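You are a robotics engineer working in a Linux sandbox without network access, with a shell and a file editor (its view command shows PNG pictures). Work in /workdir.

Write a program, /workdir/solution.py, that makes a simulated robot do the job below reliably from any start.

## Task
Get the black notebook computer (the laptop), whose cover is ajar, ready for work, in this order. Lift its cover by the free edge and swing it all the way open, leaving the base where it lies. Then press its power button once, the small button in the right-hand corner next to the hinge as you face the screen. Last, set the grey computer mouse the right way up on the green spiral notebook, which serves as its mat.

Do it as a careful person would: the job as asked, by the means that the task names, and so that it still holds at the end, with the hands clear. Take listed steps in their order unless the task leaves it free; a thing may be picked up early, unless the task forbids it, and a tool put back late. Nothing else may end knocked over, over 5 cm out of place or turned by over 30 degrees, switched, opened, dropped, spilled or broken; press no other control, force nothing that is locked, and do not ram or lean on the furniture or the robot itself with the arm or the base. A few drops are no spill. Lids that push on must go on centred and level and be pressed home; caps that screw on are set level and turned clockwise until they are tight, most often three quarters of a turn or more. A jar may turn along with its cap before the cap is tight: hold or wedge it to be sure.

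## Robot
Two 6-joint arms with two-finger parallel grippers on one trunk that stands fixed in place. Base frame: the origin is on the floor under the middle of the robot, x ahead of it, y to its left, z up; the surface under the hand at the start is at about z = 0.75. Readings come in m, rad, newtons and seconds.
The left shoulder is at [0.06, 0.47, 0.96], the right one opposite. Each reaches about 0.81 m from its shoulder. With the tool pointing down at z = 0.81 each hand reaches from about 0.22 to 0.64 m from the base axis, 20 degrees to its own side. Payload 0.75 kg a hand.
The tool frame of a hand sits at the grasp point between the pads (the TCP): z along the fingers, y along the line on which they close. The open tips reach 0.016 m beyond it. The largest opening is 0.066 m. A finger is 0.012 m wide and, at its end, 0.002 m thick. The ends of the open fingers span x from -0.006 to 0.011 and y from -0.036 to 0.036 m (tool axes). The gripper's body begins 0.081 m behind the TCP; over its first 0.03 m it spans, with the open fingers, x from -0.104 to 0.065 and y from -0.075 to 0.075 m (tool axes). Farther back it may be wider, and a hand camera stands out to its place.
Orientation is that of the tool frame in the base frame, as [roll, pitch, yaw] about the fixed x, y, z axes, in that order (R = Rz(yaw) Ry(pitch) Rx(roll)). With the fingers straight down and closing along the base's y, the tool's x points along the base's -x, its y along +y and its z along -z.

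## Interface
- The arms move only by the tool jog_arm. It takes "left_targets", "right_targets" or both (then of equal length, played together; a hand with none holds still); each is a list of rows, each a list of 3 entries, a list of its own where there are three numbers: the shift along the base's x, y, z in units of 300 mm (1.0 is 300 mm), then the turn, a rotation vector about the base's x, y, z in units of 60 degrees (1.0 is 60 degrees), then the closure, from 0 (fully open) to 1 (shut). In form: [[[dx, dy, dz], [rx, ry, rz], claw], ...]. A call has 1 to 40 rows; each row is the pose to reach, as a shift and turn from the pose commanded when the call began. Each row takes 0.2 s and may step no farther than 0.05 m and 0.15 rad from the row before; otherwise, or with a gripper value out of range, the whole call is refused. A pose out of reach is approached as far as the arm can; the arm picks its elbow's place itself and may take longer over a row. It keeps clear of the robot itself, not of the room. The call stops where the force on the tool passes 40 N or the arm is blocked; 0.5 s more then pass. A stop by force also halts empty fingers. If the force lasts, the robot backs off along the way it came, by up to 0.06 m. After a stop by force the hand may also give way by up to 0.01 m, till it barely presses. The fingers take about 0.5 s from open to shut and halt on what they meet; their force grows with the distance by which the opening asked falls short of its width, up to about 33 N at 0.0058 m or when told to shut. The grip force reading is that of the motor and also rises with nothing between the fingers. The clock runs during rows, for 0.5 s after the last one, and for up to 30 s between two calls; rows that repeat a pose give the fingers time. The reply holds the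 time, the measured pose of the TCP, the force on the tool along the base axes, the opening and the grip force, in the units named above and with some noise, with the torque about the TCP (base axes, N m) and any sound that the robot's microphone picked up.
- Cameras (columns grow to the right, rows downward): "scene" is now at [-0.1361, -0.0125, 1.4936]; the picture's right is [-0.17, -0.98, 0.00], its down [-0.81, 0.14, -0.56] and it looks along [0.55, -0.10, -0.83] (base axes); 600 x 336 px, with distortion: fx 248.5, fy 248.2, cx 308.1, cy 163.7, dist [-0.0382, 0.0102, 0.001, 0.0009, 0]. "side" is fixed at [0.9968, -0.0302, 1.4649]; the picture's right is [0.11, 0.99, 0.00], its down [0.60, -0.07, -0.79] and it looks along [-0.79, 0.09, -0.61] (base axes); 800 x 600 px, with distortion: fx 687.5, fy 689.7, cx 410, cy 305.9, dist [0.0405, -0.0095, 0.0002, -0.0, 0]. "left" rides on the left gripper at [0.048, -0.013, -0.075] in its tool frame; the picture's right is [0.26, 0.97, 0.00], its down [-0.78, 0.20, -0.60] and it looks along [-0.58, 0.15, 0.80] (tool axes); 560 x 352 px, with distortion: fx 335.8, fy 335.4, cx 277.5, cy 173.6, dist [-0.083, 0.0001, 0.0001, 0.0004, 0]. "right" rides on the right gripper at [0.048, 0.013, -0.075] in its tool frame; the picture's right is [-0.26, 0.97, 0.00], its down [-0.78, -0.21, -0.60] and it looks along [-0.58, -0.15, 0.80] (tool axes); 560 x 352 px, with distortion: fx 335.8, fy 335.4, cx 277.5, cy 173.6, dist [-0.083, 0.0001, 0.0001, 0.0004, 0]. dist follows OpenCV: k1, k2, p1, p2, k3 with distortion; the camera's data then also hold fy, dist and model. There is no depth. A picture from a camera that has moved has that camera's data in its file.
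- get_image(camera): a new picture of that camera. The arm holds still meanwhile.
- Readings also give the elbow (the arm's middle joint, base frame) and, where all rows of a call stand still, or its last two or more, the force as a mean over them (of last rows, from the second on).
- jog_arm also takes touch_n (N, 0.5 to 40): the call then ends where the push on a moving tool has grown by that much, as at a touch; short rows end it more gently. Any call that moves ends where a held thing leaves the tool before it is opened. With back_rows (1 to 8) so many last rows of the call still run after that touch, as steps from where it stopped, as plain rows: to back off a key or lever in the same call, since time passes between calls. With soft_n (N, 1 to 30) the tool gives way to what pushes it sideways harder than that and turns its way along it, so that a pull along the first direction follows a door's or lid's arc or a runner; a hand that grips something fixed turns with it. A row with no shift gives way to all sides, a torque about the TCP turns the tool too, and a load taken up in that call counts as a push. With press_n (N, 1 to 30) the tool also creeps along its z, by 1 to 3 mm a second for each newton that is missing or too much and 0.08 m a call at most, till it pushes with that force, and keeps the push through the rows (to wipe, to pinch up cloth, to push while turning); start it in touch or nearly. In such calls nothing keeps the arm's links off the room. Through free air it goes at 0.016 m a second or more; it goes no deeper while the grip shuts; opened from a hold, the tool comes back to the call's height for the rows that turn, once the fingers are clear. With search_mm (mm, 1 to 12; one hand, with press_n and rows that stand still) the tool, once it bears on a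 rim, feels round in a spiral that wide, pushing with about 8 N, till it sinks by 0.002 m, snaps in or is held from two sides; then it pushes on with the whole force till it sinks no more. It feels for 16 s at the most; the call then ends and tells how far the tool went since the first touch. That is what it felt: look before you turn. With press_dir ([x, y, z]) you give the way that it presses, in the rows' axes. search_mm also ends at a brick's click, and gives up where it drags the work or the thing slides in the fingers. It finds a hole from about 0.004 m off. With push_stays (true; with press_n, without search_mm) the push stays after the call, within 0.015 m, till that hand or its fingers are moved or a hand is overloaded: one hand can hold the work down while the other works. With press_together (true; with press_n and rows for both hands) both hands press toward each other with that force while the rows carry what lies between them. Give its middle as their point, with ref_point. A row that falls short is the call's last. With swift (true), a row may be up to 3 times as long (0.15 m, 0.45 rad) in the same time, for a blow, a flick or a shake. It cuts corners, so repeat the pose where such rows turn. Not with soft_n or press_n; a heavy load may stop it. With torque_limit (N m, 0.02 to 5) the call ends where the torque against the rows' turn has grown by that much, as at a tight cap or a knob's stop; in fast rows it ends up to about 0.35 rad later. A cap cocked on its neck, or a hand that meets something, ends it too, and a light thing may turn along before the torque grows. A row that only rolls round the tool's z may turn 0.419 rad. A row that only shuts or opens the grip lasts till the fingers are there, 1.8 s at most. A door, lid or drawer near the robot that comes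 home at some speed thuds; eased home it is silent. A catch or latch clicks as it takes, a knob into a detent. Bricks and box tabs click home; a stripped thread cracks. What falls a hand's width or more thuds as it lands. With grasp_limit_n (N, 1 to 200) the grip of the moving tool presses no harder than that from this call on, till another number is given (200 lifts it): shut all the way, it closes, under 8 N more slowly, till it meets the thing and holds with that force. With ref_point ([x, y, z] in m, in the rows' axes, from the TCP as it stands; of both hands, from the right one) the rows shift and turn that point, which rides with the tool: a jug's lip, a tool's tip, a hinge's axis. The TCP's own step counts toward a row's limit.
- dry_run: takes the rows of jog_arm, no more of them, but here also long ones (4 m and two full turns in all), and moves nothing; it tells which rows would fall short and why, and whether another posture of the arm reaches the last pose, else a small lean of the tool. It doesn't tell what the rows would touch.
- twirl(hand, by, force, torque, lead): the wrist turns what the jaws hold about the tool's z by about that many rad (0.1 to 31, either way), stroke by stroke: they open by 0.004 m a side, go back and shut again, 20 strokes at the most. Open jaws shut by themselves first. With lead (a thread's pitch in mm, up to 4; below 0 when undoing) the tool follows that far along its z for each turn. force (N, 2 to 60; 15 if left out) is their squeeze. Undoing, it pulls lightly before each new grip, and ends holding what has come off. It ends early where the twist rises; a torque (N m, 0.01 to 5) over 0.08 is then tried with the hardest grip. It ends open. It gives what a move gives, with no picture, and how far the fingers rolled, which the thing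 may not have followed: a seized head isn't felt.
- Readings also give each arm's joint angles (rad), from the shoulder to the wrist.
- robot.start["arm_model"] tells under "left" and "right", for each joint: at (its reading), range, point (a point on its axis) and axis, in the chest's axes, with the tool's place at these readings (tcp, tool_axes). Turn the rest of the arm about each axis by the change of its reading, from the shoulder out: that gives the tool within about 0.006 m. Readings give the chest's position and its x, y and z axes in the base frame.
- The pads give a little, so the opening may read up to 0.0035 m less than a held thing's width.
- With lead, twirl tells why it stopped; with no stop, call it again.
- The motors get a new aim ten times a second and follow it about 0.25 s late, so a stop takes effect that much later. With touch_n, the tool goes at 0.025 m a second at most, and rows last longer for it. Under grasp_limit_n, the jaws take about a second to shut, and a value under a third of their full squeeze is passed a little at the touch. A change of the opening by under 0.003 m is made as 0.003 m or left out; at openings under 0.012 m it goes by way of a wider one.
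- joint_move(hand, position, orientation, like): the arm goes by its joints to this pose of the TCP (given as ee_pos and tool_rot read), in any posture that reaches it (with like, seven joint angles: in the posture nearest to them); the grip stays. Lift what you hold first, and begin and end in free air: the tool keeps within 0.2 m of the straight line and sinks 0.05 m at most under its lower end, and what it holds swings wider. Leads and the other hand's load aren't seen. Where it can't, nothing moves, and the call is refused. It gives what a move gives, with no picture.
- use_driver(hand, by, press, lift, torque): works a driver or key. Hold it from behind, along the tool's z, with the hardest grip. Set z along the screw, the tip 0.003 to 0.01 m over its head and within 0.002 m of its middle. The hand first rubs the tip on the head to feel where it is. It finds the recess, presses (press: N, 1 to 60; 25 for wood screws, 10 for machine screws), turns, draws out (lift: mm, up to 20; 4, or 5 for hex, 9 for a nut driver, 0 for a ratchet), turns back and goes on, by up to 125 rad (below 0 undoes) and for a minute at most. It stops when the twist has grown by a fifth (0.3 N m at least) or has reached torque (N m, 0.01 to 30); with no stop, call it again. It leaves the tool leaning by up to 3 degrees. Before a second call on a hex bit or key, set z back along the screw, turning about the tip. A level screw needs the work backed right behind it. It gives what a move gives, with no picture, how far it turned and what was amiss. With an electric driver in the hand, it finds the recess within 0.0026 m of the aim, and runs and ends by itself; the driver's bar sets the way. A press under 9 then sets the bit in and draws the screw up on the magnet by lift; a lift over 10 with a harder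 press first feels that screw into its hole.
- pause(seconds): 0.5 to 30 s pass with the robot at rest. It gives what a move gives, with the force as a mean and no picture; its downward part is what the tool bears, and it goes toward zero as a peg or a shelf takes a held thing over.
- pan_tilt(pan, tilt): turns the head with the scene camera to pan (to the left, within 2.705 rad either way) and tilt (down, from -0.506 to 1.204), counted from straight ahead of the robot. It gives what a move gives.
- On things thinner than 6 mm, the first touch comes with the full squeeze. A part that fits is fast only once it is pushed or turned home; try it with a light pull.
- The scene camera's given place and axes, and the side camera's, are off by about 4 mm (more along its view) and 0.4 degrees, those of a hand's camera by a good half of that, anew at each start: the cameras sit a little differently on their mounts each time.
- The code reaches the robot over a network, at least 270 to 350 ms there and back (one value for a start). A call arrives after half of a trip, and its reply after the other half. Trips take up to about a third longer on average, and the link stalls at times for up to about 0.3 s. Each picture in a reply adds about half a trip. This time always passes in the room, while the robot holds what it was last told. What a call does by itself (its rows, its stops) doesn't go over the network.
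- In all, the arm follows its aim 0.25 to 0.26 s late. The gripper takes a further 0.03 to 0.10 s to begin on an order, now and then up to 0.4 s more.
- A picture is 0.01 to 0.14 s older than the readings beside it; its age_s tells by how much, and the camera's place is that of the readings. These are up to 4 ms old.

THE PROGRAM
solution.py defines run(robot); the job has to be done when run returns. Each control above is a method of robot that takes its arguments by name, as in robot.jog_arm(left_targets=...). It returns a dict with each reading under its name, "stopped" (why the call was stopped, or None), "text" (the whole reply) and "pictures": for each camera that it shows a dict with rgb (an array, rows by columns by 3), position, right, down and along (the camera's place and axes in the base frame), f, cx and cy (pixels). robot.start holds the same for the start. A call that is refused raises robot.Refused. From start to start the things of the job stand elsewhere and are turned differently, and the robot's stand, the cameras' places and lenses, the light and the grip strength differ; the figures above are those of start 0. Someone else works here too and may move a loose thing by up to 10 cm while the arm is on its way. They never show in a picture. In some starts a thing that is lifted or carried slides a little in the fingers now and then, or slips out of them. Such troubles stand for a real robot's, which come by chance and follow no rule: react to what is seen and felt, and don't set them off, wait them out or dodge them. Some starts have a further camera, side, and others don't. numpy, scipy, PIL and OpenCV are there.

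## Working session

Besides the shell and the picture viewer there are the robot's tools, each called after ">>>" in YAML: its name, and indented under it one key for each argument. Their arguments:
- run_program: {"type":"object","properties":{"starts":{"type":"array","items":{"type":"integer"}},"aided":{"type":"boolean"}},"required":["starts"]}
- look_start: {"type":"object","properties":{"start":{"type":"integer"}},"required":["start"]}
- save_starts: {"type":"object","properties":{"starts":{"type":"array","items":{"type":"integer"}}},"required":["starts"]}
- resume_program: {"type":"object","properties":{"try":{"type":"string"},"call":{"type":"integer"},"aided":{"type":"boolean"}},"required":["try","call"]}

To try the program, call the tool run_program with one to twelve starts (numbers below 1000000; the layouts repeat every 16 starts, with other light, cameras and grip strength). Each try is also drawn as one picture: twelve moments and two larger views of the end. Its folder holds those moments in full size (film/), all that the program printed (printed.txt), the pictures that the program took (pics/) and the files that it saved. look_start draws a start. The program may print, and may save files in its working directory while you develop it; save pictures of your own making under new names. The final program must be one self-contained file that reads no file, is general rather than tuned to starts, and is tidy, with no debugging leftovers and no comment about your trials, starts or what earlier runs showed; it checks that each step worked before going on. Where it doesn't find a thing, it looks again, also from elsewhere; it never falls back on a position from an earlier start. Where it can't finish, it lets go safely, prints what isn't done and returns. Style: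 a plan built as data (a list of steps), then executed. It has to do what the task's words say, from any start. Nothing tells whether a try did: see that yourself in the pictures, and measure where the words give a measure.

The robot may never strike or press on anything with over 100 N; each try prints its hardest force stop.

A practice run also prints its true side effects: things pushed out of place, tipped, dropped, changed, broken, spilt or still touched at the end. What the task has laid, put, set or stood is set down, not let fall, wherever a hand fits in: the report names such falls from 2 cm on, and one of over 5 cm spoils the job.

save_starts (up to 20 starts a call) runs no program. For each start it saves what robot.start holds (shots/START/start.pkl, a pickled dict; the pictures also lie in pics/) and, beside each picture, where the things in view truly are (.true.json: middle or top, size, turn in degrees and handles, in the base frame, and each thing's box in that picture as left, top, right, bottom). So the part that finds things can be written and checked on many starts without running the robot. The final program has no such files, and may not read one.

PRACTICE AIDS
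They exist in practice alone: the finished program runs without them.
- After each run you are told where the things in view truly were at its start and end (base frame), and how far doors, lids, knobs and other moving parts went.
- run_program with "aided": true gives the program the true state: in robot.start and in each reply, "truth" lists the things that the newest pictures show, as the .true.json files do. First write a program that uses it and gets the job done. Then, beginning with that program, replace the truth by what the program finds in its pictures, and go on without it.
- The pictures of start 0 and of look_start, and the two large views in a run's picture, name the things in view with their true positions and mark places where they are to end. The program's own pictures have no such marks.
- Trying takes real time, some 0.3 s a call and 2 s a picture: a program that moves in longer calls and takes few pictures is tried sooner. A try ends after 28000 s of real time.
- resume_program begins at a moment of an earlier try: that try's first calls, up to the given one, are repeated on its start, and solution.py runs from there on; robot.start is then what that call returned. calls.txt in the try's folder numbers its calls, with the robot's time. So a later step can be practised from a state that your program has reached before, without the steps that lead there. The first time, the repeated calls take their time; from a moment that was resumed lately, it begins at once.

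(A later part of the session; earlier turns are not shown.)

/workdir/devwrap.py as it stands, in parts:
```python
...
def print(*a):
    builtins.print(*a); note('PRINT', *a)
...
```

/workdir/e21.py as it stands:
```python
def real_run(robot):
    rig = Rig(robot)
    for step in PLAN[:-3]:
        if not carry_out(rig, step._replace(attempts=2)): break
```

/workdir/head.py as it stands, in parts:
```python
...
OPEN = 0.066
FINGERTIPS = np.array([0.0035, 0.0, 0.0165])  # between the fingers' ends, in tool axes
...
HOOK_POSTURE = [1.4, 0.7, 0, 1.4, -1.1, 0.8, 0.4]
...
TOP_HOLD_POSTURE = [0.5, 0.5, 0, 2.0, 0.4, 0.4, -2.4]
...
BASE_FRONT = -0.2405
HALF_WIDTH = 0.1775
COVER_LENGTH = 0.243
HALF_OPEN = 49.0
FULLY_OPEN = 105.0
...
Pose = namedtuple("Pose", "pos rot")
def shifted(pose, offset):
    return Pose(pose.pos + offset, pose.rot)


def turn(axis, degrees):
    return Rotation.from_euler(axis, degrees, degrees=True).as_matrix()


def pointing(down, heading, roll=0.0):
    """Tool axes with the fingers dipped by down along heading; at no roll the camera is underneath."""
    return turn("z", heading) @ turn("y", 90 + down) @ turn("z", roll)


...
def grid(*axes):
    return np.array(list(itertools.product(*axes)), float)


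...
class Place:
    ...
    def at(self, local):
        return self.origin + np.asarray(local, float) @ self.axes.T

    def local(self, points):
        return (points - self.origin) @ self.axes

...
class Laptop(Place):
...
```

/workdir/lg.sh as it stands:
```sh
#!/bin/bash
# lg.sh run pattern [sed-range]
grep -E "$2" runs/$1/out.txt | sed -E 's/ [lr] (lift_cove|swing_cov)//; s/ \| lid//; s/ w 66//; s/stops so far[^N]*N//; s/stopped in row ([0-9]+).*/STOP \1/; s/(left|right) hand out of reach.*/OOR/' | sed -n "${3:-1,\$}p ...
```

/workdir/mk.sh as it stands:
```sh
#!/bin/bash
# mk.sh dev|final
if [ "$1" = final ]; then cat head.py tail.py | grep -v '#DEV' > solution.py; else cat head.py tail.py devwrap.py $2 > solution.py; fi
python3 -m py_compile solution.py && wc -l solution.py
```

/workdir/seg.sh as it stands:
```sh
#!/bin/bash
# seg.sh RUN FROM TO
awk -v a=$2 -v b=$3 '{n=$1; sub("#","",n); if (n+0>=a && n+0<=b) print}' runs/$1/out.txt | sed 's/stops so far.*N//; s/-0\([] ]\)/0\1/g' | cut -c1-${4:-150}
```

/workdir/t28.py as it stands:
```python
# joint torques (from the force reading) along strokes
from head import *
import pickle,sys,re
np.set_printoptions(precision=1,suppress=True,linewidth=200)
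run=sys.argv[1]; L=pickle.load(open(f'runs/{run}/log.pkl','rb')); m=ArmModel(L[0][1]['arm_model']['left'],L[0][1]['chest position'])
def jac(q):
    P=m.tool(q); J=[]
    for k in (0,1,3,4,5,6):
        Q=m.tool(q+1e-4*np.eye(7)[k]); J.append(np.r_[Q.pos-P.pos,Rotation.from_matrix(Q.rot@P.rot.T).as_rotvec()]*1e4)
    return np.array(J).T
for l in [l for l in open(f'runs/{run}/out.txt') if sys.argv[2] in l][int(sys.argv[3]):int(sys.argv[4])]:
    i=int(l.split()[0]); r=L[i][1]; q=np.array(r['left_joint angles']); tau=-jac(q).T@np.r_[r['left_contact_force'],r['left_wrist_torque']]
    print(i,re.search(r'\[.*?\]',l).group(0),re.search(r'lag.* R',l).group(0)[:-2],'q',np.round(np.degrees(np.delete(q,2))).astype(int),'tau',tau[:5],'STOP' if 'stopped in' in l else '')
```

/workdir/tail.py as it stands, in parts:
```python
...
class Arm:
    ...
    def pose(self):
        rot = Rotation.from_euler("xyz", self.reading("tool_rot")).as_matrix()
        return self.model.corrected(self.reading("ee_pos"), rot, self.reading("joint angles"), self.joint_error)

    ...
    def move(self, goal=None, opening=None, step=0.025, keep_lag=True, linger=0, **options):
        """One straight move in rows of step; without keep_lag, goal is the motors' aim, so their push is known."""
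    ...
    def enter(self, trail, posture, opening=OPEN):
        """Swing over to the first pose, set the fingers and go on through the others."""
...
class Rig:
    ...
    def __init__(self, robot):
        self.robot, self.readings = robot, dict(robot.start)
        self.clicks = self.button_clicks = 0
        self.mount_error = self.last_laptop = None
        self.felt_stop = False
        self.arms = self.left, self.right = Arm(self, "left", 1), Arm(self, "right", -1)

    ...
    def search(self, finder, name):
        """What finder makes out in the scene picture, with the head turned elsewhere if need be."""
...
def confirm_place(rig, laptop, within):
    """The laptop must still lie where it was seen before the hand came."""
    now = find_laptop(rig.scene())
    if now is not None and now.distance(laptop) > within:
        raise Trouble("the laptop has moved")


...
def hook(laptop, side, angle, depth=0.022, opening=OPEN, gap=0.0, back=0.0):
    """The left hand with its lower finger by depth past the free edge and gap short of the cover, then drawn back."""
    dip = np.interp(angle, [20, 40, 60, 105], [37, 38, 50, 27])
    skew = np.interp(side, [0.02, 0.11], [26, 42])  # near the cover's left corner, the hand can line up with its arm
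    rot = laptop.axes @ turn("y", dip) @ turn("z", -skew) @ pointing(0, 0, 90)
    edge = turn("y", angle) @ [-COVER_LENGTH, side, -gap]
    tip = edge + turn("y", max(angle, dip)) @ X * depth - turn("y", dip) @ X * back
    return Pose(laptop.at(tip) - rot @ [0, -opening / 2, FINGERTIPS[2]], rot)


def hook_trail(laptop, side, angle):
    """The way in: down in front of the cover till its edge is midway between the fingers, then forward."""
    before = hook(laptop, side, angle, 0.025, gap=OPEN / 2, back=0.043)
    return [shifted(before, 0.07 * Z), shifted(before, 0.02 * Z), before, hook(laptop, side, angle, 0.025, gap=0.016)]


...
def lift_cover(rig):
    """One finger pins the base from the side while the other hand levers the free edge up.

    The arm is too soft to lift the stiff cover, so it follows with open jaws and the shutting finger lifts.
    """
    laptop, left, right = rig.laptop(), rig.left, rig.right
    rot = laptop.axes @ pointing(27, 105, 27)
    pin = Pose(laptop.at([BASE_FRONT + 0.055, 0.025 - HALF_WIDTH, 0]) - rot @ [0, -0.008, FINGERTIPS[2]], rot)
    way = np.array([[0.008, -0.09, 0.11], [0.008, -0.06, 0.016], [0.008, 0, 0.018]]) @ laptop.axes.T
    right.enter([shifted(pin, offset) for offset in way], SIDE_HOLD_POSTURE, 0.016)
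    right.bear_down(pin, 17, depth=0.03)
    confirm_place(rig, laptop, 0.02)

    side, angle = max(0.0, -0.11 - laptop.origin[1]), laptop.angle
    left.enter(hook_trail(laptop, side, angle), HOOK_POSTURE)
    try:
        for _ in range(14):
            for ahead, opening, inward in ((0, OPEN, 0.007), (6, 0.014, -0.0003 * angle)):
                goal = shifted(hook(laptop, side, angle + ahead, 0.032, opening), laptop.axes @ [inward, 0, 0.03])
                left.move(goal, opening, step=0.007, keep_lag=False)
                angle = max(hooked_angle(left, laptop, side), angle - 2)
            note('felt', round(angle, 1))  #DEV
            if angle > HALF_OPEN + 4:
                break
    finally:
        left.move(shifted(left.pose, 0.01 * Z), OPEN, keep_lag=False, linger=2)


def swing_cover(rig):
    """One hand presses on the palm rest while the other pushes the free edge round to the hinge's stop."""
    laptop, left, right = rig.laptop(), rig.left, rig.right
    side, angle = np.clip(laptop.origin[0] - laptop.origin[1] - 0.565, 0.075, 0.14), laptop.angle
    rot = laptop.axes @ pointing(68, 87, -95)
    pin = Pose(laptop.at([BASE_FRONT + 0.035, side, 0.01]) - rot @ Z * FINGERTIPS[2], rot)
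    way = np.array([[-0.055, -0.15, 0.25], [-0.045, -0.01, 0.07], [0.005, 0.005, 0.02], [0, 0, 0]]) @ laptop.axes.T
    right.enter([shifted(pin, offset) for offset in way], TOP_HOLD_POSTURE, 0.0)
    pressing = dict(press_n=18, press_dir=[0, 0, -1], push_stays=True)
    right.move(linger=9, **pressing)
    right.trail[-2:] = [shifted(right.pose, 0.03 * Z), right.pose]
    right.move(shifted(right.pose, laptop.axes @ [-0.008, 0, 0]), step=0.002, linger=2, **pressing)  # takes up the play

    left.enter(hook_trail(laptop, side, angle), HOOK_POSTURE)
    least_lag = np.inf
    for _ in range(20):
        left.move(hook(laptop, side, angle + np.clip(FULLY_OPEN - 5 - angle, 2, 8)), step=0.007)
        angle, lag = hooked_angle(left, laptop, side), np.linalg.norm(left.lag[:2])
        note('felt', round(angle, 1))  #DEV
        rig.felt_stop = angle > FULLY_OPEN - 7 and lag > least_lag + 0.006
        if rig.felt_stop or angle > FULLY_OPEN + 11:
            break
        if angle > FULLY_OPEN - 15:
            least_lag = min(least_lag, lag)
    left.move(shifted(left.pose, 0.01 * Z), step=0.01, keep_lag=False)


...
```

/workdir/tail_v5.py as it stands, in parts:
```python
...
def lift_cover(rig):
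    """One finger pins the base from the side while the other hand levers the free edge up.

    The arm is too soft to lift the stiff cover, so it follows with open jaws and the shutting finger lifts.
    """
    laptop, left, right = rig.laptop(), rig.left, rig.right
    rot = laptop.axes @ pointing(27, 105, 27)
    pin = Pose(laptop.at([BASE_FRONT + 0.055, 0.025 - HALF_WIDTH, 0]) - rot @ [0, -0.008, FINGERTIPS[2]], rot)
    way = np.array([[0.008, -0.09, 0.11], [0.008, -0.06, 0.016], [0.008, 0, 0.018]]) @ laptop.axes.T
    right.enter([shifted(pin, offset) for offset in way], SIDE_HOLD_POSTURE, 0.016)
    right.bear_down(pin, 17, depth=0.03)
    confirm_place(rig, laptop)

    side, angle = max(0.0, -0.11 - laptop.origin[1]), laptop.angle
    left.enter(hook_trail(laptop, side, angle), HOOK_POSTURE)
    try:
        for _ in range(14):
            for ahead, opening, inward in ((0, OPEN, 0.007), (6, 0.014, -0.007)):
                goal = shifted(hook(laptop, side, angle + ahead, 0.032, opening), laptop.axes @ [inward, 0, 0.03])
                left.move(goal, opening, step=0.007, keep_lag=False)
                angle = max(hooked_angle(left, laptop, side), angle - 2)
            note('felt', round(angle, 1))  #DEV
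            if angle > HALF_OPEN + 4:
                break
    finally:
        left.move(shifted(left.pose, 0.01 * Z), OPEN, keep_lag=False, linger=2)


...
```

```bash
cd /workdir && cp tail.py tail_v6.py && cp head.py head_v6.py && python3 - <<'E'
s=open('tail.py').read()
def rep(a,b):
    global s
    assert s.count(a)==1,a
    s=s.replace(a,b)
rep('''    dip = np.interp(angle, [20, 40, 60, 105], [37, 38, 50, 27])
    skew = np.interp(side, [0.02, 0.11], [26, 42])  # near the cover's left corner, the hand can line up with its arm
''','''    dip = np.interp(angle, [20, 40, 58, 105], [37, 38, 49, 12])  # steep over the other hand, flat at long reach
    skew = np.interp(angle, [20, 46, 105], [25, 27, 22])
''')
rep('gap=OPEN / 2, back=0.043)','gap=OPEN / 2, back=0.046 * np.cos(np.radians(angle)))')
rep('(6, 0.014, -0.0003 * angle)','(6, 0.014, -0.007)')
rep('''    confirm_place(rig, laptop, 0.02)
''','''    confirm_place(rig, laptop, 0.02)
    rig.laptop_home = rig.laptop_home or laptop
''')
rep('self.mount_error = self.last_laptop = None','self.mount_error = self.last_laptop = self.laptop_home = None')
a=s.index('def swing_cover'); b=s.index('    left.enter(hook_trail(laptop, side, angle), HOOK_POSTURE)\n    least_lag')
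s=s[:a]+'''def hold_base(rig, laptop, side):
    """Press on the palm rest and pull against the push to come; this also draws back a base that has crept."""
    right, spot = rig.right, [BASE_FRONT + 0.035, side, 0.01]
    rot = laptop.axes @ pointing(68, 87, -95)
    pin = Pose(laptop.at(spot) - rot @ Z * FINGERTIPS[2], rot)
    way = np.array([[-0.055, -0.15, 0.25], [-0.045, -0.01, 0.07], [0.005, 0.005, 0.02], [0, 0, 0]]) @ laptop.axes.T
    right.enter([shifted(pin, offset) for offset in way], TOP_HOLD_POSTURE, 0.0)
    pressing = dict(press_n=18, press_dir=[0, 0, -1], push_stays=True)
    right.move(linger=9, **pressing)
    landed = right.pose
    right.trail[-2:] = [shifted(landed, 0.03 * Z)]
    crept = np.clip((laptop.at(spot) - (rig.laptop_home or laptop).at(spot))[0], 0, 0.035)
    right.move(shifted(landed, laptop.axes @ [-0.008 - crept, 0, 0]), step=0.002, linger=2, **pressing)
    right.trail[-1:] = [shifted(right.pose, 0.03 * Z), right.pose]
    laptop.origin[:2] += (right.pose.pos - landed.pos)[:2]


def swing_cover(rig):
    """One hand holds the base down while the other pushes the free edge round to the hinge's stop."""
    laptop, left = rig.laptop(), rig.left
    side, angle = np.clip(laptop.origin[0] - laptop.origin[1] - 0.52, 0.09, 0.145), laptop.angle
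    hold_base(rig, laptop, side - 0.015)
'''+s[b:]
open('tail.py','w').write(s)
E
./mk.sh dev e21.py
```

```text
1079 solution.py
```

>>> run_program:
  starts: [2004,2020,2002,2013]
  aided: true

```text
start 2004: the program ran to its end; ended at 275 s after 155 calls; force stops 1, the hardest at 40 N; side effects: none; picture: runs/040_start2004/film.png
truly, at the start (base frame, m): laptop lid middle [0.432, -0.13, 0.813], turned to 20.0 degrees (shut 0.0, open 105.0); computer mouse middle [0.332, 0.226, 0.769], turned 171.0 degrees; notebook middle [0.495, 0.17, 0.756], turned -90.0 degrees; laptop middle [0.425, -0.13, 0.76], turned 90.0 degrees
truly, at the end (base frame, m): laptop lid middle [0.579, -0.118, 0.887], turned to 105.0 degrees (shut 0.0, open 105.0); computer mouse middle [0.332, 0.226, 0.769], turned 171.0 degrees; notebook middle [0.495, 0.17, 0.756], turned -90.0 degrees; Menu key middle [0.578, 0.466, 0.772], slid to -0.0 (shut 0.0, open 0.004); right Ctrl key middle [0.577, 0.443, 0.772], slid to -0.0 (shut 0.0, open 0.004); Fn key middle [0.579, 0.489, 0.772], slid to -0.0 (shut 0.0, open 0.004); Left key middle [0.577, 0.417, 0.772], slid to -0.0 (shut 0.0, open 0.004); right Alt key middle [0.579, 0.513, 0.772], slid to -0.0 (shut 0.0, open 0.004); Down key middle [0.576, 0.398, 0.772], slid to -0.0 (shut 0.0, open 0.004); Right key middle [0.576, 0.38, 0.772], slid to -0.0 (shut 0.0, open 0.004); right Shift key middle [0.597, 0.456, 0.772], slid to -0.0 (shut 0.0, open 0.004); slash key middle [0.597, 0.491, 0.772], slid to -0.0 (shut 0.0, open 0.004); number pad 0 key middle [0.575, 0.347, 0.772], slid to -0.0 (shut 0.0, open 0.004); Up key middle [0.595, 0.398, 0.772], slid to -0.0 (shut 0.0, open 0.004); Space key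 middle [0.581, 0.583, 0.772], slid to -0.0 (shut 0.0, open 0.004); number pad dot key middle [0.574, 0.319, 0.772], slid to -0.0 (shut 0.0, open 0.004)
truly, parts that move: laptop lid turns from 0 (shut) to 105 (open) degrees: 20 at the start, 19.8 to 105 on the way, 105 at the end; Menu key slides from 0 (shut) to 4 (open) mm: -0 at the start, -0 to -0 on the way, -0 at the end; right Ctrl key slides from 0 (shut) to 4 (open) mm: -0 at the start, -0 to -0 on the way, -0 at the end; Fn key slides from 0 (shut) to 4 (open) mm: -0 at the start, -0 to -0 on the way, -0 at the end; Left key slides from 0 (shut) to 4 (open) mm: -0 at the start, -0 to -0 on the way, -0 at the end; right Alt key slides from 0 (shut) to 4 (open) mm: -0 at the start, -0 to -0 on the way, -0 at the end; Down key slides from 0 (shut) to 4 (open) mm: -0 at the start, -0 to -0 on the way, -0 at the end; Right key slides from 0 (shut) to 4 (open) mm: -0 at the start, -0 to -0 on the way, -0 at the end
Trying to swing the cover all the way open: stopped in row 2 (left hand): the force on the tool passed its limit at 40 N (the readings are from after the stop); the commanded pose is now the measured one.

start 2020: the program ran to its end; ended at 309 s after 177 calls; force stops 2, the hardest at 40 N; side effects: none; picture: runs/040_start2020/film.png
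truly, at the start (base frame, m): laptop lid middle [0.432, -0.13, 0.813], turned to 20.0 degrees (shut 0.0, open 105.0); computer mouse middle [0.332, 0.226, 0.769], turned 171.0 degrees; notebook middle [0.495, 0.17, 0.756], turned -90.0 degrees; laptop middle [0.425, -0.13, 0.76], turned 90.0 degrees
truly, at the end (base frame, m): laptop lid middle [0.51, -0.138, 0.866], turned to 52.6 degrees (shut 0.0, open 105.0); computer mouse middle [0.332, 0.226, 0.769], turned 171.0 degrees; notebook middle [0.495, 0.17, 0.756], turned -90.0 degrees; Menu key middle [0.578, 0.466, 0.772], slid to -0.0 (shut 0.0, open 0.004); right Ctrl key middle [0.577, 0.443, 0.772], slid to -0.0 (shut 0.0, open 0.004); Fn key middle [0.579, 0.489, 0.772], slid to -0.0 (shut 0.0, open 0.004); Left key middle [0.577, 0.417, 0.772], slid to -0.0 (shut 0.0, open 0.004); right Alt key middle [0.579, 0.513, 0.772], slid to -0.0 (shut 0.0, open 0.004); Down key middle [0.576, 0.398, 0.772], slid to -0.0 (shut 0.0, open 0.004); Right key middle [0.576, 0.38, 0.772], slid to -0.0 (shut 0.0, open 0.004); right Shift key middle [0.597, 0.456, 0.772], slid to -0.0 (shut 0.0, open 0.004); slash key middle [0.597, 0.491, 0.772], slid to -0.0 (shut 0.0, open 0.004); dot key middle [0.598, 0.51, 0.772], slid to -0.0 (shut 0.0, open 0.004); number pad 0 key middle [0.575, 0.347, 0.772], slid to -0.0 (shut 0.0, open 0.004); Up key middle [0.595, 0.398, 0.772], slid to -0.0 (shut 0.0, open 0.004); Space key middle [0.581, 0.583, 0.772], slid to -0.0 (shut 0.0, open 0.004)
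truly, parts that move: laptop lid turns from 0 (shut) to 105 (open) degrees: 20 at the start, 19.8 to 52.7 on the way, 52.6 at the end; Menu key slides from 0 (shut) to 4 (open) mm: -0 at the start, -0 to -0 on the way, -0 at the end; right Ctrl key slides from 0 (shut) to 4 (open) mm: -0 at the start, -0 to -0 on the way, -0 at the end; Fn key slides from 0 (shut) to 4 (open) mm: -0 at the start, -0 to -0 on the way, -0 at the end; Left key slides from 0 (shut) to 4 (open) mm: -0 at the start, -0 to -0 on the way, -0 at the end; right Alt key slides from 0 (shut) to 4 (open) mm: -0 at the start, -0 to -0 on the way, -0 at the end; Down key slides from 0 (shut) to 4 (open) mm: -0 at the start, -0 to -0 on the way, -0 at the end; Right key slides from 0 (shut) to 4 (open) mm: -0 at the start, -0 to -0 on the way, -0 at the end
Trying to swing the cover all the way open: stopped in row 8 (left hand): the force on the tool passed its limit at 40 N (the readings are from after the stop); the commanded pose is now the measured one.
Trying to swing the cover all the way open: stopped in row 8 (left hand): the force on the tool passed its limit at 40 N (the readings are from after the stop); the commanded pose is now the measured one.

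start 2002: the program ran to its end; ended at 208 s after 117 calls; force stops 0; side effects: none; picture: runs/040_start2002/film.png
truly, at the start (base frame, m): laptop lid middle [0.382, -0.03, 0.813], turned to 20.0 degrees (shut 0.0, open 105.0); computer mouse middle [0.282, 0.36, 0.769], turned 9.0 degrees; notebook middle [0.445, 0.27, 0.756], turned -90.0 degrees; laptop middle [0.375, -0.03, 0.76], turned 90.0 degrees
truly, at the end (base frame, m): laptop lid middle [0.527, -0.038, 0.887], turned to 105.0 degrees (shut 0.0, open 105.0); laptop power button middle [0.467, -0.194, 0.766], slid to -0.0 (shut 0.0, open 0.002); computer mouse middle [0.282, 0.36, 0.769], turned 9.0 degrees; notebook middle [0.445, 0.27, 0.756], turned -90.0 degrees; bottle cap middle [0.59, -0.69, 0.966], turned -90.0 degrees; Right key middle [0.526, 0.48, 0.772], slid to -0.0 (shut 0.0, open 0.004); number pad 0 key middle [0.525, 0.447, 0.772], slid to -0.0 (shut 0.0, open 0.004); Down key middle [0.526, 0.498, 0.772], slid to -0.0 (shut 0.0, open 0.004); number pad dot key middle [0.524, 0.419, 0.772], slid to -0.0 (shut 0.0, open 0.004); Left key middle [0.527, 0.517, 0.772], slid to -0.0 (shut 0.0, open 0.004); right Ctrl key middle [0.528, 0.543, 0.772], slid to -0.0 (shut 0.0, open 0.004); number pad Enter key middle [0.533, 0.4, 0.772], slid to -0.0 (shut 0.0, open 0.004); number pad 1 key middle [0.544, 0.456, 0.772], slid to -0.0 (shut 0.0, open 0.004); number pad 2 key middle [0.543, 0.437, 0.772], slid to -0.0 (shut 0.0, open 0.004); Up key middle [0.545, 0.498, 0.772], slid to -0.0 (shut 0.0, open 0.004); Menu key middle [0.528, 0.566, 0.772], slid to -0.0 (shut 0.0, open 0.004)
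truly, parts that move: laptop lid turns from 0 (shut) to 105 (open) degrees: 20 at the start, 19.8 to 105 on the way, 105 at the end; Right key slides from 0 (shut) to 4 (open) mm: -0 at the start, -0 to -0 on the way, -0 at the end; number pad 0 key slides from 0 (shut) to 4 (open) mm: -0 at the start, -0 to -0 on the way, -0 at the end; Down key slides from 0 (shut) to 4 (open) mm: -0 at the start, -0 to -0 on the way, -0 at the end; number pad dot key slides from 0 (shut) to 4 (open) mm: -0 at the start, -0 to -0 on the way, -0 at the end; Left key slides from 0 (shut) to 4 (open) mm: -0 at the start, -0 to -0 on the way, -0 at the end; right Ctrl key slides from 0 (shut) to 4 (open) mm: -0 at the start, -0 to -0 on the way, -0 at the end; number pad Enter key slides from 0 (shut) to 4 (open) mm: -0 at the start, -0 to -0 on the way, -0 at the end

start 2013: the program ran to its end; ended at 201 s after 115 calls; force stops 0; side effects: none; picture: runs/040_start2013/film.png
truly, at the start (base frame, m): laptop lid middle [0.332, -0.13, 0.813], turned to 19.9 degrees (shut 0.0, open 105.0); computer mouse middle [0.245, 0.15, 0.769], turned 0.0 degrees; notebook middle [0.41, 0.169, 0.756], turned 98.0 degrees; laptop middle [0.325, -0.13, 0.76], turned 90.0 degrees
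truly, at the end (base frame, m): laptop lid middle [0.466, -0.127, 0.887], turned to 105.0 degrees (shut 0.0, open 105.0); laptop power button middle [0.418, -0.287, 0.766], slid to -0.0 (shut 0.0, open 0.002); computer mouse middle [0.245, 0.15, 0.769], turned 0.0 degrees; notebook middle [0.41, 0.169, 0.756], turned 98.0 degrees; Menu key middle [0.478, 0.466, 0.772], slid to -0.0 (shut 0.0, open 0.004); right Ctrl key middle [0.477, 0.443, 0.772], slid to -0.0 (shut 0.0, open 0.004); Fn key middle [0.479, 0.49, 0.772], slid to -0.0 (shut 0.0, open 0.004); right Alt key middle [0.479, 0.513, 0.772], slid to -0.0 (shut 0.0, open 0.004); Down key middle [0.476, 0.398, 0.772], slid to -0.0 (shut 0.0, open 0.004); right Shift key middle [0.496, 0.456, 0.772], slid to -0.0 (shut 0.0, open 0.004); number pad 0 key middle [0.475, 0.347, 0.772], slid to -0.0 (shut 0.0, open 0.004); Enter key middle [0.515, 0.451, 0.772], slid to -0.0 (shut 0.0, open 0.004); Space key middle [0.481, 0.583, 0.772], slid to -0.0 (shut 0.0, open 0.004); number pad dot key middle [0.474, 0.319, 0.772], slid to -0.0 (shut 0.0, open 0.004); number pad 2 key middle [0.493, 0.337, 0.772], slid to -0.0 (shut 0.0, open 0.004); backslash key middle [0.534, 0.444, 0.772], slid to -0.0 (shut 0.0, open 0.004)
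truly, parts that move: laptop lid turns from 0 (shut) to 105 (open) degrees: 19.9 at the start, 19.7 to 105 on the way, 105 at the end; Menu key slides from 0 (shut) to 4 (open) mm: -0 at the start, -0 to -0 on the way, -0 at the end; right Ctrl key slides from 0 (shut) to 4 (open) mm: -0 at the start, -0 to -0 on the way, -0 at the end; Fn key slides from 0 (shut) to 4 (open) mm: -0 at the start, -0 to -0 on the way, -0 at the end; right Alt key slides from 0 (shut) to 4 (open) mm: -0 at the start, -0 to -0 on the way, -0 at the end; right Shift key slides from 0 (shut) to 4 (open) mm: -0 at the start, -0 to -0 on the way, -0 at the end; number pad 0 key slides from 0 (shut) to 4 (open) mm: -0 at the start, -0 to -0 on the way, -0 at the end; Enter key slides from 0 (shut) to 4 (open) mm: -0 at the start, -0 to -0 on the way, -0 at the end
```

```bash
cd /workdir && python3 sm.py 040 | grep '##' | cut -c1-150; for r in 040_start2020 040_start2004 ; do echo $r; ./lg.sh $r "swing_cov|hold_base" | cut -c1-170; done; python3 t28.py 040_start2020 "l swing_cov" 0 30; ./seg.sh 040_start2020 70 150 | grep -E "laptop|====|l enter" | cut -c1-110
```

```text
## 040_start2002 lift 17 53.9 [8 -7] -1.7 F 21; swin 12 105.0 [17 -8] -5.2 F 36; end 105.0 [3 -7] -1.7 Fmax 36 100 l swing_
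## 040_start2004 lift 25 51.5 [17 -15] -4.6 F 38; swin 12 105.0 [15 1] -3.4 F 40; end 105.0 [5 12] 0.6 Fmax 40 130 l swing_
## 040_start2013 lift 17 53.4 [0 0] -0.0 F 22; swin 10 105.0 [2 3] -1.1 F 30; end 105.0 [-8 2] 2.3 Fmax 30 42 r bear_do
## 040_start2020 lift 32 51.5 [40 -41] -12.0 F 39; swin 2 52.7 [38 -19] -8.6 F 19; end 52.6 [38 -19] -8.6 Fmax 39 106 l lift_c
040_start2020
130 r hold_base [419 0 781] e [2 4 -22] 2 lag [-3 -3 26] F [-7 -9 21] w 0 51.4 [40 -40 0] -12.0
131 r hold_base [410 5 781] e [33 -4 0] 4 lag [-35 1 25] F [22 8 23] w 0 51.3 [39 -28 0] -10.3
136 [496 1 964] e [-17 -3 -30] 3 lag [20 -0 41] F [13 -14 2] 52.5 [39 -28 0] -10.3 R [410 5 781] [2 2 1]  STOP 8
157 r hold_base [413 7 781] e [3 4 -20] 2 lag [-2 -3 24] F [-7 -10 21] w 0 52.4 [39 -27 0] -10.3 
158 r hold_base [405 10 781] e [35 -4 0] 4 lag [-37 1 24] F [23 7 23] w 0 52.3 [38 -19 0] -8.6 
163 [491 10 968] e [-20 -3 -28] 2 lag [24 -0 39] F [9 -10 2] 52.7 [38 -19 0] -8.6 R [405 10 781] [1 2 2]  STOP 8
040_start2004
95 r hold_base [373 1 786] e [4 4 -15] 2 lag [-1 -5 19] F [-2 -3 21] w 0 51.4 [19 -14 0] -5.2
96 r hold_base [365 3 787] e [32 -2 0] 4 lag [-33 -3 18] F [20 7 22] w 0 51.3 [16 -7 0] -4.0
101 [454 8 976] e [-12 -5 -18] 2 lag [16 0 29] F [-29 26 -8] 53.4 [16 -7 0] -4.0 R [365 3 787] [20 5 22]
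102 [455 7 976] e [-18 -5 -23] 4 lag [34 5 52] F [7 -10 4] 54.0 [16 -7 0] -4.0 R [365 3 787] [-2 -5 3]  STOP 2
124 r hold_base [370 7 787] e [3 5 -15] 2 lag [-2 -3 18] F [-7 -13 22] w 0 53.9 [17 -5 0] -4.6 
125 r hold_base [364 8 786] e [31 -1 -0] 4 lag [-33 -2 18] F [21 7 22] w 0 53.9 [15 1 0] -3.4 
130 [460 14 983] e [-12 -6 -16] 3 lag [15 2 27] F [-29 27 -8] 56.8 [15 1 0] -3.4 R [364 8 786] [20 6 21] 
131 [476 14 994] e [-4 -5 -10] 2 lag [19 7 38] F [-25 17 -11] 62.7 [15 1 0] -3.4 R [364 8 786] [20 6 22] 
132 [497 14 1013] e [-1 -4 -1] 1 lag [19 11 39] F [-25 18 -11] 71.1 [15 1 0] -3.4 R [364 8 786] [21 6 23] 
133 [524 12 1037] e [1 -4 13] 2 lag [18 14 26] F [-24 14 -2] 80.7 [15 1 0] -3.4 R [364 8 786] [20 4 22] 
134 [553 11 1040] e [0 -2 11] 1 lag [17 16 15] F [-24 14 3] 89.4 [15 1 0] -3.4 R [364 8 786] [19 4 22] 
135 [581 9 1031] e [0 -2 3] 1 lag [17 18 11] F [-23 12 5] 97.9 [15 1 0] -3.4 R [364 8 786] [18 4 23] 
136 [596 8 1029] e [-2 -2 3] 1 lag [19 20 8] F [-22 12 6] 102.2 [15 1 0] -3.4 R [364 8 786] [18 4 24] 
137 [602 7 1027] e [-0 -2 3] 0 lag [19 22 5] F [-23 10 7] 104.0 [15 1 0] -3.4 R [364 8 786] [18 4 23] 
138 [605 7 1026] e [-2 -2 3] 0 lag [22 24 1] F [-29 13 11] 105.0 [15 1 0] -3.4 R [363 9 786] [16 2 21] 
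139 [605 7 1024] e [-0 0 -12] 3 lag [0 -0 12] F [-14 15 4] 105.0 [15 1 0] -3.4 R [363 10 786] [13 -3 27] 
136 [496 1 964] lag [20 -0 41] F [13 -14 2] w 66 | lid 52.5 [39 -28 0] -10.3 q [ 47  33  73   2  30 -70] tau [ 0.2  0.9  4.7 -0.1  2.6] STOP
163 [491 10 968] lag [24 -0 39] F [9 -10 2] w 66 | lid 52.7 [38 -19 0] -8.6 q [ 47  30  77  -1  27 -67] tau [-0.3  0.9  3.7 -0.1  2. ] STOP
   #88 laptop [570.2 -148.5 -5.7 49] 0.343 ERR [6.2 1.5 0 -0.6]
   #88 ===== lift the cover by its free edge 1
   #89 laptop [570.3 -148.5 -5.7 48.9] 0.372 ERR [6.3 1.5 0 -0.7]
   #99 laptop [570.3 -148.5 -5.7 48.9] 0.342 ERR [6.3 1.5 0 -0.6]
100 l enter [398 -78 1031] e [1 7 -8] 4 lag [0 -4 13] F [-9 19 -3] w 66 | lid 49.5 [21 -20 0] -5.7 R [369 -294
101 l enter [399 -87 998] e [1 -2 9] 1 lag [-1 -2 4] F [2 -5 7] w 66 | lid 49.5 [21 -20 0] -5.7 R [369 -294 78
102 l enter [398 -85 970] e [0 1 0] 0 lag [-1 -2 4] F [1 -4 6] w 66 | lid 49.5 [21 -20 0] -5.7 R [369 -294 783
103 l enter [427 -88 952] e [-5 1 -8] 1 lag [5 -3 12] F [-10 19 0] w 66 | lid 49.5 [21 -20 0] -5.7 R [369 -294
   #122 laptop [588.9 -170.2 -11.8 50.7] 0.343 ERR [5.9 0.8 0.2 -0.7]
   #123 laptop [588.9 -170.4 -11.8 50.7] 0.371 ERR [5.9 0.6 0.2 -0.7]
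   #123 ===== swing the cover all the way open 0
   #124 laptop [589 -170.4 -11.8 50.7] 0.371 ERR [6 0.6 0.2 -0.7]
132 l enter [442 26 1038] e [0 7 -6] 4 lag [1 -4 11] F [-11 14 -4] w 66 | lid 51.3 [39 -28 0] -10.3 R [410 5 7
133 l enter [444 16 1003] e [1 -3 9] 1 lag [0 -1 3] F [2 -4 7] w 66 | lid 51.3 [39 -28 0] -10.3 R [410 5 781] 
134 l enter [442 18 973] e [-1 -1 -1] 0 lag [1 0 3] F [2 -2 6] w 66 | lid 51.3 [39 -28 0] -10.3 R [410 5 781] 
135 l enter [474 15 958] e [-2 3 -6] 0 lag [3 -3 10] F [-12 14 -1] w 66 | lid 51.3 [39 -28 0] -10.3 R [410 5 7
   #150 laptop [587.7 -157.7 -10 51.8] 0.37 ERR [5.7 0.3 0.3 -0.6]
   #150 ===== swing the cover all the way open 1
```

```bash
cd /workdir && cat > t31.py <<'E'
import glob,re,sys,numpy as np
R={}
for d in sorted(glob.glob('runs/0*')):
    n=int(d[5:8]); s=int(d.split('start')[1])
    if n<int(sys.argv[1]): continue
    try: L=open(d+'/out.txt').read().split('\n')
    except: continue
    A=[]
    for l in L:
        if 'l lift_cove' in l and 'lid ' in l:
            m=re.search(r'lid (\S+) \[(\S+) (\S+) \S+\] (\S+)',l); A.append([float(x) for x in m.groups()])
        elif A and '====' in l: break
    if len(A)<10: continue
    A=np.array(A)[1::2]; a=np.r_[20,A[:,0]]
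    lap=[l for l in L if ' laptop [' in l][3]; xy=re.search(r'\[(\S+) (\S+)',lap).groups()
    S=[l for l in L if 'l swing_cov' in l and 'lid ' in l and 84<float(re.search(r'lid (\S+)',l).group(1))<103]
    F=np.mean([[float(v) for v in (re.search(r' F \[(.*?)\]',l).group(1)+' '+re.search(r' lag \[(.*?)\]',l).group(1)).split()] for l in S],0).round() if S else ''
    R[(s%16,s,n if len(sys.argv)>2 else 0)]=f"{n} {s:5d} L{s%16:<2d} {round(float(xy[0]),-1):.0f} {round(float(xy[1]),-1):.0f} to35 {np.interp(35,a,range(len(a))):.1f} to49 {np.interp(49,a,range(len(a))):.1f} drag {np.interp([35,42,46,49],a,np.r_[0,A[:,1]]).round()} end {A[-1]} {F}"
for k in sorted(R): print(R[k])
E
python3 t31.py 20
```

```text
30   160 L0  500 -30 to35 3.6 to49 6.8 drag [3. 3. 3. 4.] end [53.7  6.  -3.  -1.1] [-24.  14.   2.  18.  14.  13.]
26   113 L1  510 -120 to35 4.9 to49 8.8 drag [3. 3. 3. 4.] end [56.1  8.   4.  -1.7] [-23.  19.   0.  19.  14.  12.]
30   161 L1  490 -130 to35 4.7 to49 8.0 drag [0. 0. 0. 0.] end [57.6  1.   6.  -0. ] [-20.  19.   0.  14.   9.  11.]
36   162 L2  490 -30 to35 3.0 to49 5.5 drag [1. 1. 1. 1.] end [56.7  1.   0.  -0. ] 
40  2002 L2  490 -20 to35 3.5 to49 6.7 drag [4. 4. 4. 5.] end [53.9  8.  -7.  -1.7] [-21.  10.   3.  16.  13.  10.]
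26   115 L3  510 -140 to35 4.9 to49 9.3 drag [1. 2. 3. 6.] end [ 53.1  11.  -10.   -3.4] [-25.  20.  -1.  22.  19.  11.]
30   163 L3  490 -120 to35 4.3 to49 7.8 drag [0. 0. 0. 0.] end [54.3  1.  -1.  -0. ] [-21.  17.  -1.  18.  13.  12.]
25     4 L4  550 -130 to35 4.4 to49 7.2 drag [0. 0. 0. 0.] end [57.5  0.   0.  -0.6] [-23.  20.  -3.  13.  11.  15.]
36   164 L4  550 -130 to35 4.8 to49 7.6 drag [1. 1. 1. 1.] end [50.6  1.   0.  -0. ] 
40  2004 L4  540 -130 to35 5.4 to49 10.8 drag [ 3.  5.  8. 12.] end [ 51.5  17.  -15.   -4.6] [-23.  13.   5.  18.  18.  11.]
40  2020 L4  530 -130 to35 5.7 to49 12.6 drag [ 2.  7. 13. 19.] end [ 49.7  21.  -20.   -5.7] 
38  2036 L4  550 -120 to35 4.7 to49 8.3 drag [2. 2. 2. 4.] end [54.6  7.  -6.  -1.7] [-24.  16.  -0.  17.  16.  13.]
25     5 L5  490 -80 to35 4.5 to49 7.9 drag [1. 1. 1. 1.] end [53.6  1.   0.  -0. ] [-21.  15.   1.  14.  10.  11.]
26   101 L5  500 -90 to35 4.6 to49 8.3 drag [0. 1. 1. 1.] end [55.1  5.  -3.  -1.1] [-22.  14.   2.  19.  15.   7.]
26   102 L6  500 -70 to35 3.6 to49 6.7 drag [0. 0. 0. 0.] end [60.6  0.   2.  -0.6] [-16.  13.   1.  11.   6.  11.]
33   166 L6  490 -70 to35 4.1 to49 8.0 drag [2. 2. 2. 3.] end [55.3  6.  -3.  -1.1] 
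25     7 L7  500 -90 to35 4.0 to49 7.3 drag [1. 1. 1. 1.] end [55.1  3.  -2.  -0.6] [-22.  17.   1.  16.  12.  12.]
29   104 L8  480 -60 to35 4.1 to49 8.0 drag [5. 5. 7. 9.] end [52.  11.  -7.  -2.3] [-24.  17.   1.  19.  14.  12.]
37  1001 L9  490 -80 to35 3.9 to49 7.5 drag [3. 3. 4. 5.] end [53.5  8.  -6.  -1.7] [-22.  16.   1.  18.  12.  15.]
26   106 L10 500 -80 to35 3.5 to49 6.5 drag [0. 0. 0. 0.] end [60.7  0.   0.  -0. ] [-17.  14.   0.  12.   7.  12.]
26   107 L11 500 -80 to35 3.7 to49 6.7 drag [2. 2. 2. 3.] end [55.2  3.   0.  -0.6] [-20.  15.   1.  15.  10.  11.]
25    12 L12 460 -130 to35 3.6 to49 7.5 drag [1. 1. 1. 2.] end [53.6  4.  -3.  -1.1] [-21.  15.  -1.  22.  14.  14.]
33   108 L12 430 -130 to35 3.6 to49 7.2 drag [0. 0. 0. 0.] end [55.9  1.  -1.  -0. ] 
29   124 L12 450 -130 to35 3.3 to49 6.4 drag [2. 2. 2. 2.] end [56.4  4.  -3.  -1.1] [-17.  12.   2.  20.  13.  10.]
33   140 L12 440 -120 to35 4.2 to49 8.6 drag [0. 0. 1. 2.] end [54.9  9.  -6.  -2.3] 
30   156 L12 440 -130 to35 3.1 to49 5.5 drag [1. 1. 1. 1.] end [57.4  1.  -2.  -0.6] [-15.  15.  -1.  12.   6.  14.]
37  2012 L12 450 -120 to35 4.0 to49 7.9 drag [1. 1. 2. 2.] end [53.1  4.  -2.  -0.6] [-16.  10.   0.  20.  12.  14.]
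25    13 L13 460 -130 to35 4.3 to49 7.9 drag [1. 1. 1. 1.] end [53.   2.  -1.  -0.6] [-19.  14.   1.  20.  14.  10.]
36   125 L13 440 -140 to35 4.4 to49 9.0 drag [1. 1. 2. 3.] end [53.4  9.  -7.  -2.3] 
29   141 L13 440 -140 to35 4.6 to49 7.8 drag [2. 2. 2. 2.] end [54.6  2.  -1.  -0.6] [-18.  15.  -2.  20.  11.  14.]
40  2013 L13 440 -130 to35 3.8 to49 7.0 drag [0. 0. 0. 0.] end [53.4  0.   0.  -0. ] [-16.  13.   2.  17.  11.  11.]
37  2014 L14 490 -80 to35 4.1 to49 7.7 drag [1. 1. 2. 3.] end [53.   5.  -4.  -1.1] [-21.  13.   3.  19.  15.  10.]
25    15 L15 500 -20 to35 3.1 to49 5.7 drag [4. 4. 4. 4.] end [55.8  4.   4.  -0.6] [-17.  11.   2.   9.   6.  10.]
```

```bash
cd /workdir && cat > t32.py <<'E'
from t30 import *
import t30
lap=Laptop(.544,-.13,0,50)
def lidpts(angles): return np.vstack([lap.at(grid(np.r_[-.243:0:50j],np.r_[-.1775:.1775:72j],[0])@turn('y',a).T) for a in angles])
BOX=grid(np.r_[-.104:.065:35j],np.r_[-.075:.075:31j],(-.081,-.096,-.111))
print('side pin')
T=cKDTree(lidpts(range(20,58,2)))
for hd,roll in ((105,27),(97,27),(90,27),(90,0),(97,15)):
  for depth in (.025,.035,.045):
    rot = pointing(27, hd, roll); pos=lap.at([BASE_FRONT + 0.055, depth - HALF_WIDTH, 0]) - rot @ [0, -0.008, FINGERTIPS[2]]
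    P=BOX@rot.T+pos; d=T.query(P)[0]; print(hd,roll,depth,round(1000*d.min()),BOX[d.argmin()]*1000,lap.local(P[d.argmin()])*1000,'lowest',round(1000*(P[:,2].min()-.75)))
print('top pin')
for fr in (.035,.025):
  for a in (44,46,49):
    rot = pointing(68, 87, -95); pos=lap.at([BASE_FRONT + fr+.003, .075, 0.0]) - rot @ Z * FINGERTIPS[2]
    P=BOX@rot.T+pos; Q=lap.local(P)@turn('y',a); i=(Q[:,2]-(Q[:,0]<-.243)).argmax(); print(fr,a,round(-1000*Q[i,2]),BOX[i]*1000,'cam',(-1000*lap.local(np.array([.065,.013,-.1])@rot.T+pos)@turn('y',a))[2].round())
E
python3 t32.py; ls start0/pics; ls runs/037_start1001/pics | head -50 | tr '\n' ' '
```

```text
side pin
105 27 0.025 4 [-104.  -75.  -81.] [ -67. -181.  100.] lowest -12
105 27 0.035 1 [-104.  -20.  -81.] [-117. -173.  122.] lowest -12
105 27 0.045 0 [-99. -60. -96.] [ -79. -177.  109.] lowest -12
97 27 0.025 8 [-104.   55.  -81.] [-190. -185.  152.] lowest -12
97 27 0.035 1 [-99.  50. -81.] [-188. -178.  146.] lowest -12
97 27 0.045 0 [-94.  30. -81.] [-172. -172.  134.] lowest -12
90 27 0.025 8 [-104.   55.  -81.] [-194. -184.  152.] lowest -12
90 27 0.035 2 [-99.  40. -81.] [-183. -179.  142.] lowest -12
90 27 0.045 1 [-99.   5. -81.] [-152. -177.  128.] lowest -12
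90 0 0.025 15 [-104.   -5.  -81.] [-188. -192.  137.] lowest 8
90 0 0.035 5 [-104.   -5.  -81.] [-188. -182.  137.] lowest 8
90 0 0.045 0 [-104.   -5.  -81.] [-188. -172.  137.] lowest 8
97 15 0.025 13 [-104.  -60.  -81.] [-103. -190.  122.] lowest -5
97 15 0.035 3 [-104.  -15.  -81.] [-147. -180.  132.] lowest -5
97 15 0.045 1 [-89. -70. -81.] [ -96. -177.  107.] lowest -5
top pin
0.035 44 -7 [  65.  -75. -111.] cam 21.0
0.035 46 0 [  65.  -75. -111.] cam 27.0
0.035 49 11 [  65.  -75. -111.] cam 36.0
0.025 44 0 [  65.  -75. -111.] cam 28.0
0.025 46 7 [  65.  -75. -111.] cam 34.0
0.025 49 18 [  65.  -75. -111.] cam 44.0
000_left.json
000_left.png
000_right.json
000_right.png
000_scene.json
000_scene.png
000_side.json
000_side.png
000_left.json 000_left.png 000_right.json 000_right.png 000_scene.json 000_scene.png 000_side.json 000_side.png 005_scene.json 005_scene.png 007_scene.json 007_scene.png 009_scene.json 009_scene.png 011_scene.json 011_scene.png 012_scene.json 012_scene.png 014_left.json 014_left.png 017_left.json 017_left.png 019_left.json 019_left.png 022_left.json 022_left.png 024_scene.json 024_scene.png 025_scene.json 025_scene.png 027_right.json 027_right.png 030_right.json 030_right.png 032_right.json 032_right.png 035_right.json 035_right.png 037_scene.json 037_scene.png 038_scene.json 038_scene.png 039_scene.json 039_scene.png 050_scene.json 050_scene.png 093_scene.json 093_scene.png 094_scene.json 094_scene.png 
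```

View /workdir/start0/pics/000_side.png

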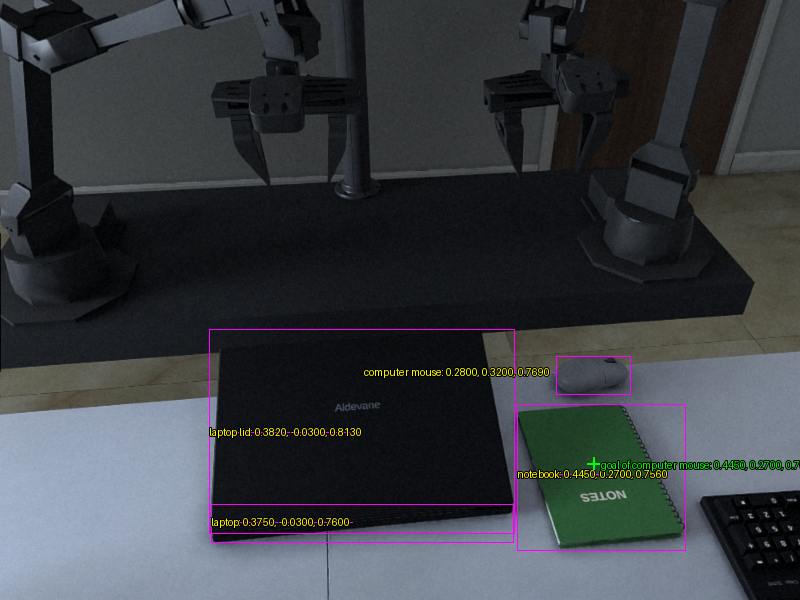

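```bash
cd /workdir && cat > t33.py <<'E'
from t30 import *
zs=(-.081,-.096,-.111,-.13)
B=np.vstack([grid(np.r_[-.104:-.03:9j],np.r_[-.03:.03:7j],zs),grid(np.r_[-.03:.03:7j],np.r_[-.075:.075:16j],zs[:3]),grid(np.r_[.03:.07:5j],np.r_[-.035:.035:7j],(-.07,)+zs),grid(np.r_[-.035:.035:5j],np.r_[-.035:.035:5j],np.r_[-.24:-.11:14j])])
def hook(laptop, side, angle, depth=0.022, opening=OPEN, gap=0.0, back=0.0):
    dip = np.interp(angle,*DIPS); skew=np.interp(angle,[20,46,105],[25,27,22])
    rot = laptop.axes @ turn("y", dip) @ turn("z", -skew) @ pointing(0, 0, 90)
    edge = turn("y", angle) @ [-COVER_LENGTH, side, -gap]
    tip = edge + turn("y", max(angle, dip)) @ X * depth - turn("y", dip) @ X * back
    return Pose(laptop.at(tip) - rot @ [0, -opening / 2, FINGERTIPS[2]], rot)
lap=Laptop(.544,-.13,0,50)
rot = pointing(68, 87, -95); T=cKDTree(B@rot.T+lap.at([BASE_FRONT + 0.038, .005, 0.0]) - rot @ Z * FINGERTIPS[2])
for name,DIPS,off,bk in (('v5',([20,40,60,105],[37,38,50,27]),0,lambda a:.043),('new',([20,40,58,105],[37,38,49,12]),.015,lambda a:.046*np.cos(np.radians(a))),('new47',([58,105],[47,12]),.015,lambda a:.046*np.cos(np.radians(a))),
   ('flat',([20,50,70,105],[37,32,32,12]),.015,lambda a:.046*np.cos(np.radians(a))),('flat',([20,50,70,105],[37,32,32,12]),.03,lambda a:.046*np.cos(np.radians(a)))):
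    c=lambda P:round(1000*T.query(B@P.rot.T+P.pos)[0].min())
    A=(40,43,46,49,55,65,75,85,95,105)
    print(name,off,'before',[c(hook(lap,off,a,.025,gap=.033,back=bk(a))) for a in A],'in',[c(hook(lap,off,a,.025,gap=.016)) for a in A],'stroke',[c(hook(lap,off+.01*(off>0),a)) for a in A],sep='\n   ')
E
python3 t33.py | paste -sd' ' | sed 's/  */ /g; s/\] \(new\|flat\)/]\n\1/g'
```

```text
v5 0 before [50, 49, 49, 48, 48, 64, 69, 69, 64, 64] in [12, 12, 12, 12, 21, 39, 45, 58, 70, 77] stroke [14, 13, 14, 16, 32, 47, 57, 72, 81, 90]
new 0.015 before [50, 47, 46, 44, 41, 46, 42, 33, 39, 50] in [25, 25, 25, 24, 30, 40, 39, 40, 46, 53] stroke [34, 34, 35, 37, 45, 53, 51, 57, 61, 72]
new47 0.015 before [41, 42, 43, 43, 41, 43, 40, 31, 38, 50] in [22, 24, 25, 26, 30, 38, 37, 38, 45, 53] stroke [33, 34, 37, 39, 45, 50, 49, 56, 60, 72]
flat 0.015 before [57, 54, 53, 50, 42, 29, 31, 25, 35, 50] in [27, 27, 27, 25, 21, 26, 29, 32, 42, 53] stroke [36, 35, 35, 32, 34, 39, 40, 49, 57, 72]
flat 0.03 before [65, 63, 62, 59, 52, 41, 42, 37, 47, 59] in [39, 39, 39, 37, 34, 40, 41, 42, 52, 62] stroke [48, 48, 47, 46, 48, 52, 52, 59, 69, 80]
```

```bash
cd /workdir && sed -i 's/^HALF_OPEN = 49.0/HALF_OPEN = 43.0/' head.py && python3 - <<'E'
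s=open('tail.py').read()
def rep(a,b):
    global s
    assert s.count(a)==1,a
    s=s.replace(a,b)
rep('''    dip = np.interp(angle, [20, 40, 58, 105], [37, 38, 49, 12])  # steep over the other hand, flat at long reach
    skew = np.interp(angle, [20, 46, 105], [25, 27, 22])
''','''    dip = np.interp(angle, [20, 70, 105], [37, 30, 12])  # a flatter hand spares the elbow a long reach
    skew = np.interp(angle, [20, 46, 105], [25, 28, 20])
''')
rep('''    rig.laptop_home = rig.laptop_home or laptop
''','')
rep('self.mount_error = self.last_laptop = self.laptop_home = None','self.mount_error = self.last_laptop = None')
rep('side, angle = max(0.0, -0.11 - laptop.origin[1]), laptop.angle','side, angle = max(-0.03, 0.3 * laptop.origin[0] - laptop.origin[1] - 0.28), laptop.angle')
rep('if angle > HALF_OPEN + 4:','if angle > HALF_OPEN + 5:')
a=s.index('def hold_base'); b=s.index('    least_lag = np.inf')
s=s[:a]+'''def swing_cover(rig):
    """One hand presses on the palm rest while the other pushes the free edge round to the hinge's stop."""
    laptop, left, right = rig.laptop(), rig.left, rig.right
    side, angle = np.clip(laptop.origin[0] - laptop.origin[1] - 0.555, 0.075, 0.115), laptop.angle
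    rot = laptop.axes @ pointing(68, 87, -95)
    pin = Pose(laptop.at([BASE_FRONT + 0.032, side, 0.01]) - rot @ Z * FINGERTIPS[2], rot)
    way = np.array([[-0.055, -0.15, 0.25], [-0.045, -0.01, 0.07], [0.005, 0.005, 0.02], [0, 0, 0]]) @ laptop.axes.T
    right.enter([shifted(pin, offset) for offset in way], TOP_HOLD_POSTURE, 0.0)
    pressing = dict(press_n=18, press_dir=[0, 0, -1], push_stays=True)
    right.move(linger=9, **pressing)
    right.trail[-2:] = [shifted(right.pose, [0.008, 0, 0.03]), shifted(right.pose, 0.008 * X)]
    right.move(shifted(right.pose, -0.015 * X), step=0.002, linger=2, **pressing)  # braces against the push

    left.enter(hook_trail(laptop, side + 0.015, angle), HOOK_POSTURE)
    side += 0.03  # aiming further left turns the push away from the arm's stiff length
'''+s[b:]
open('tail.py','w').write(s)
E
./mk.sh dev e21.py
```

```text
1070 solution.py
```

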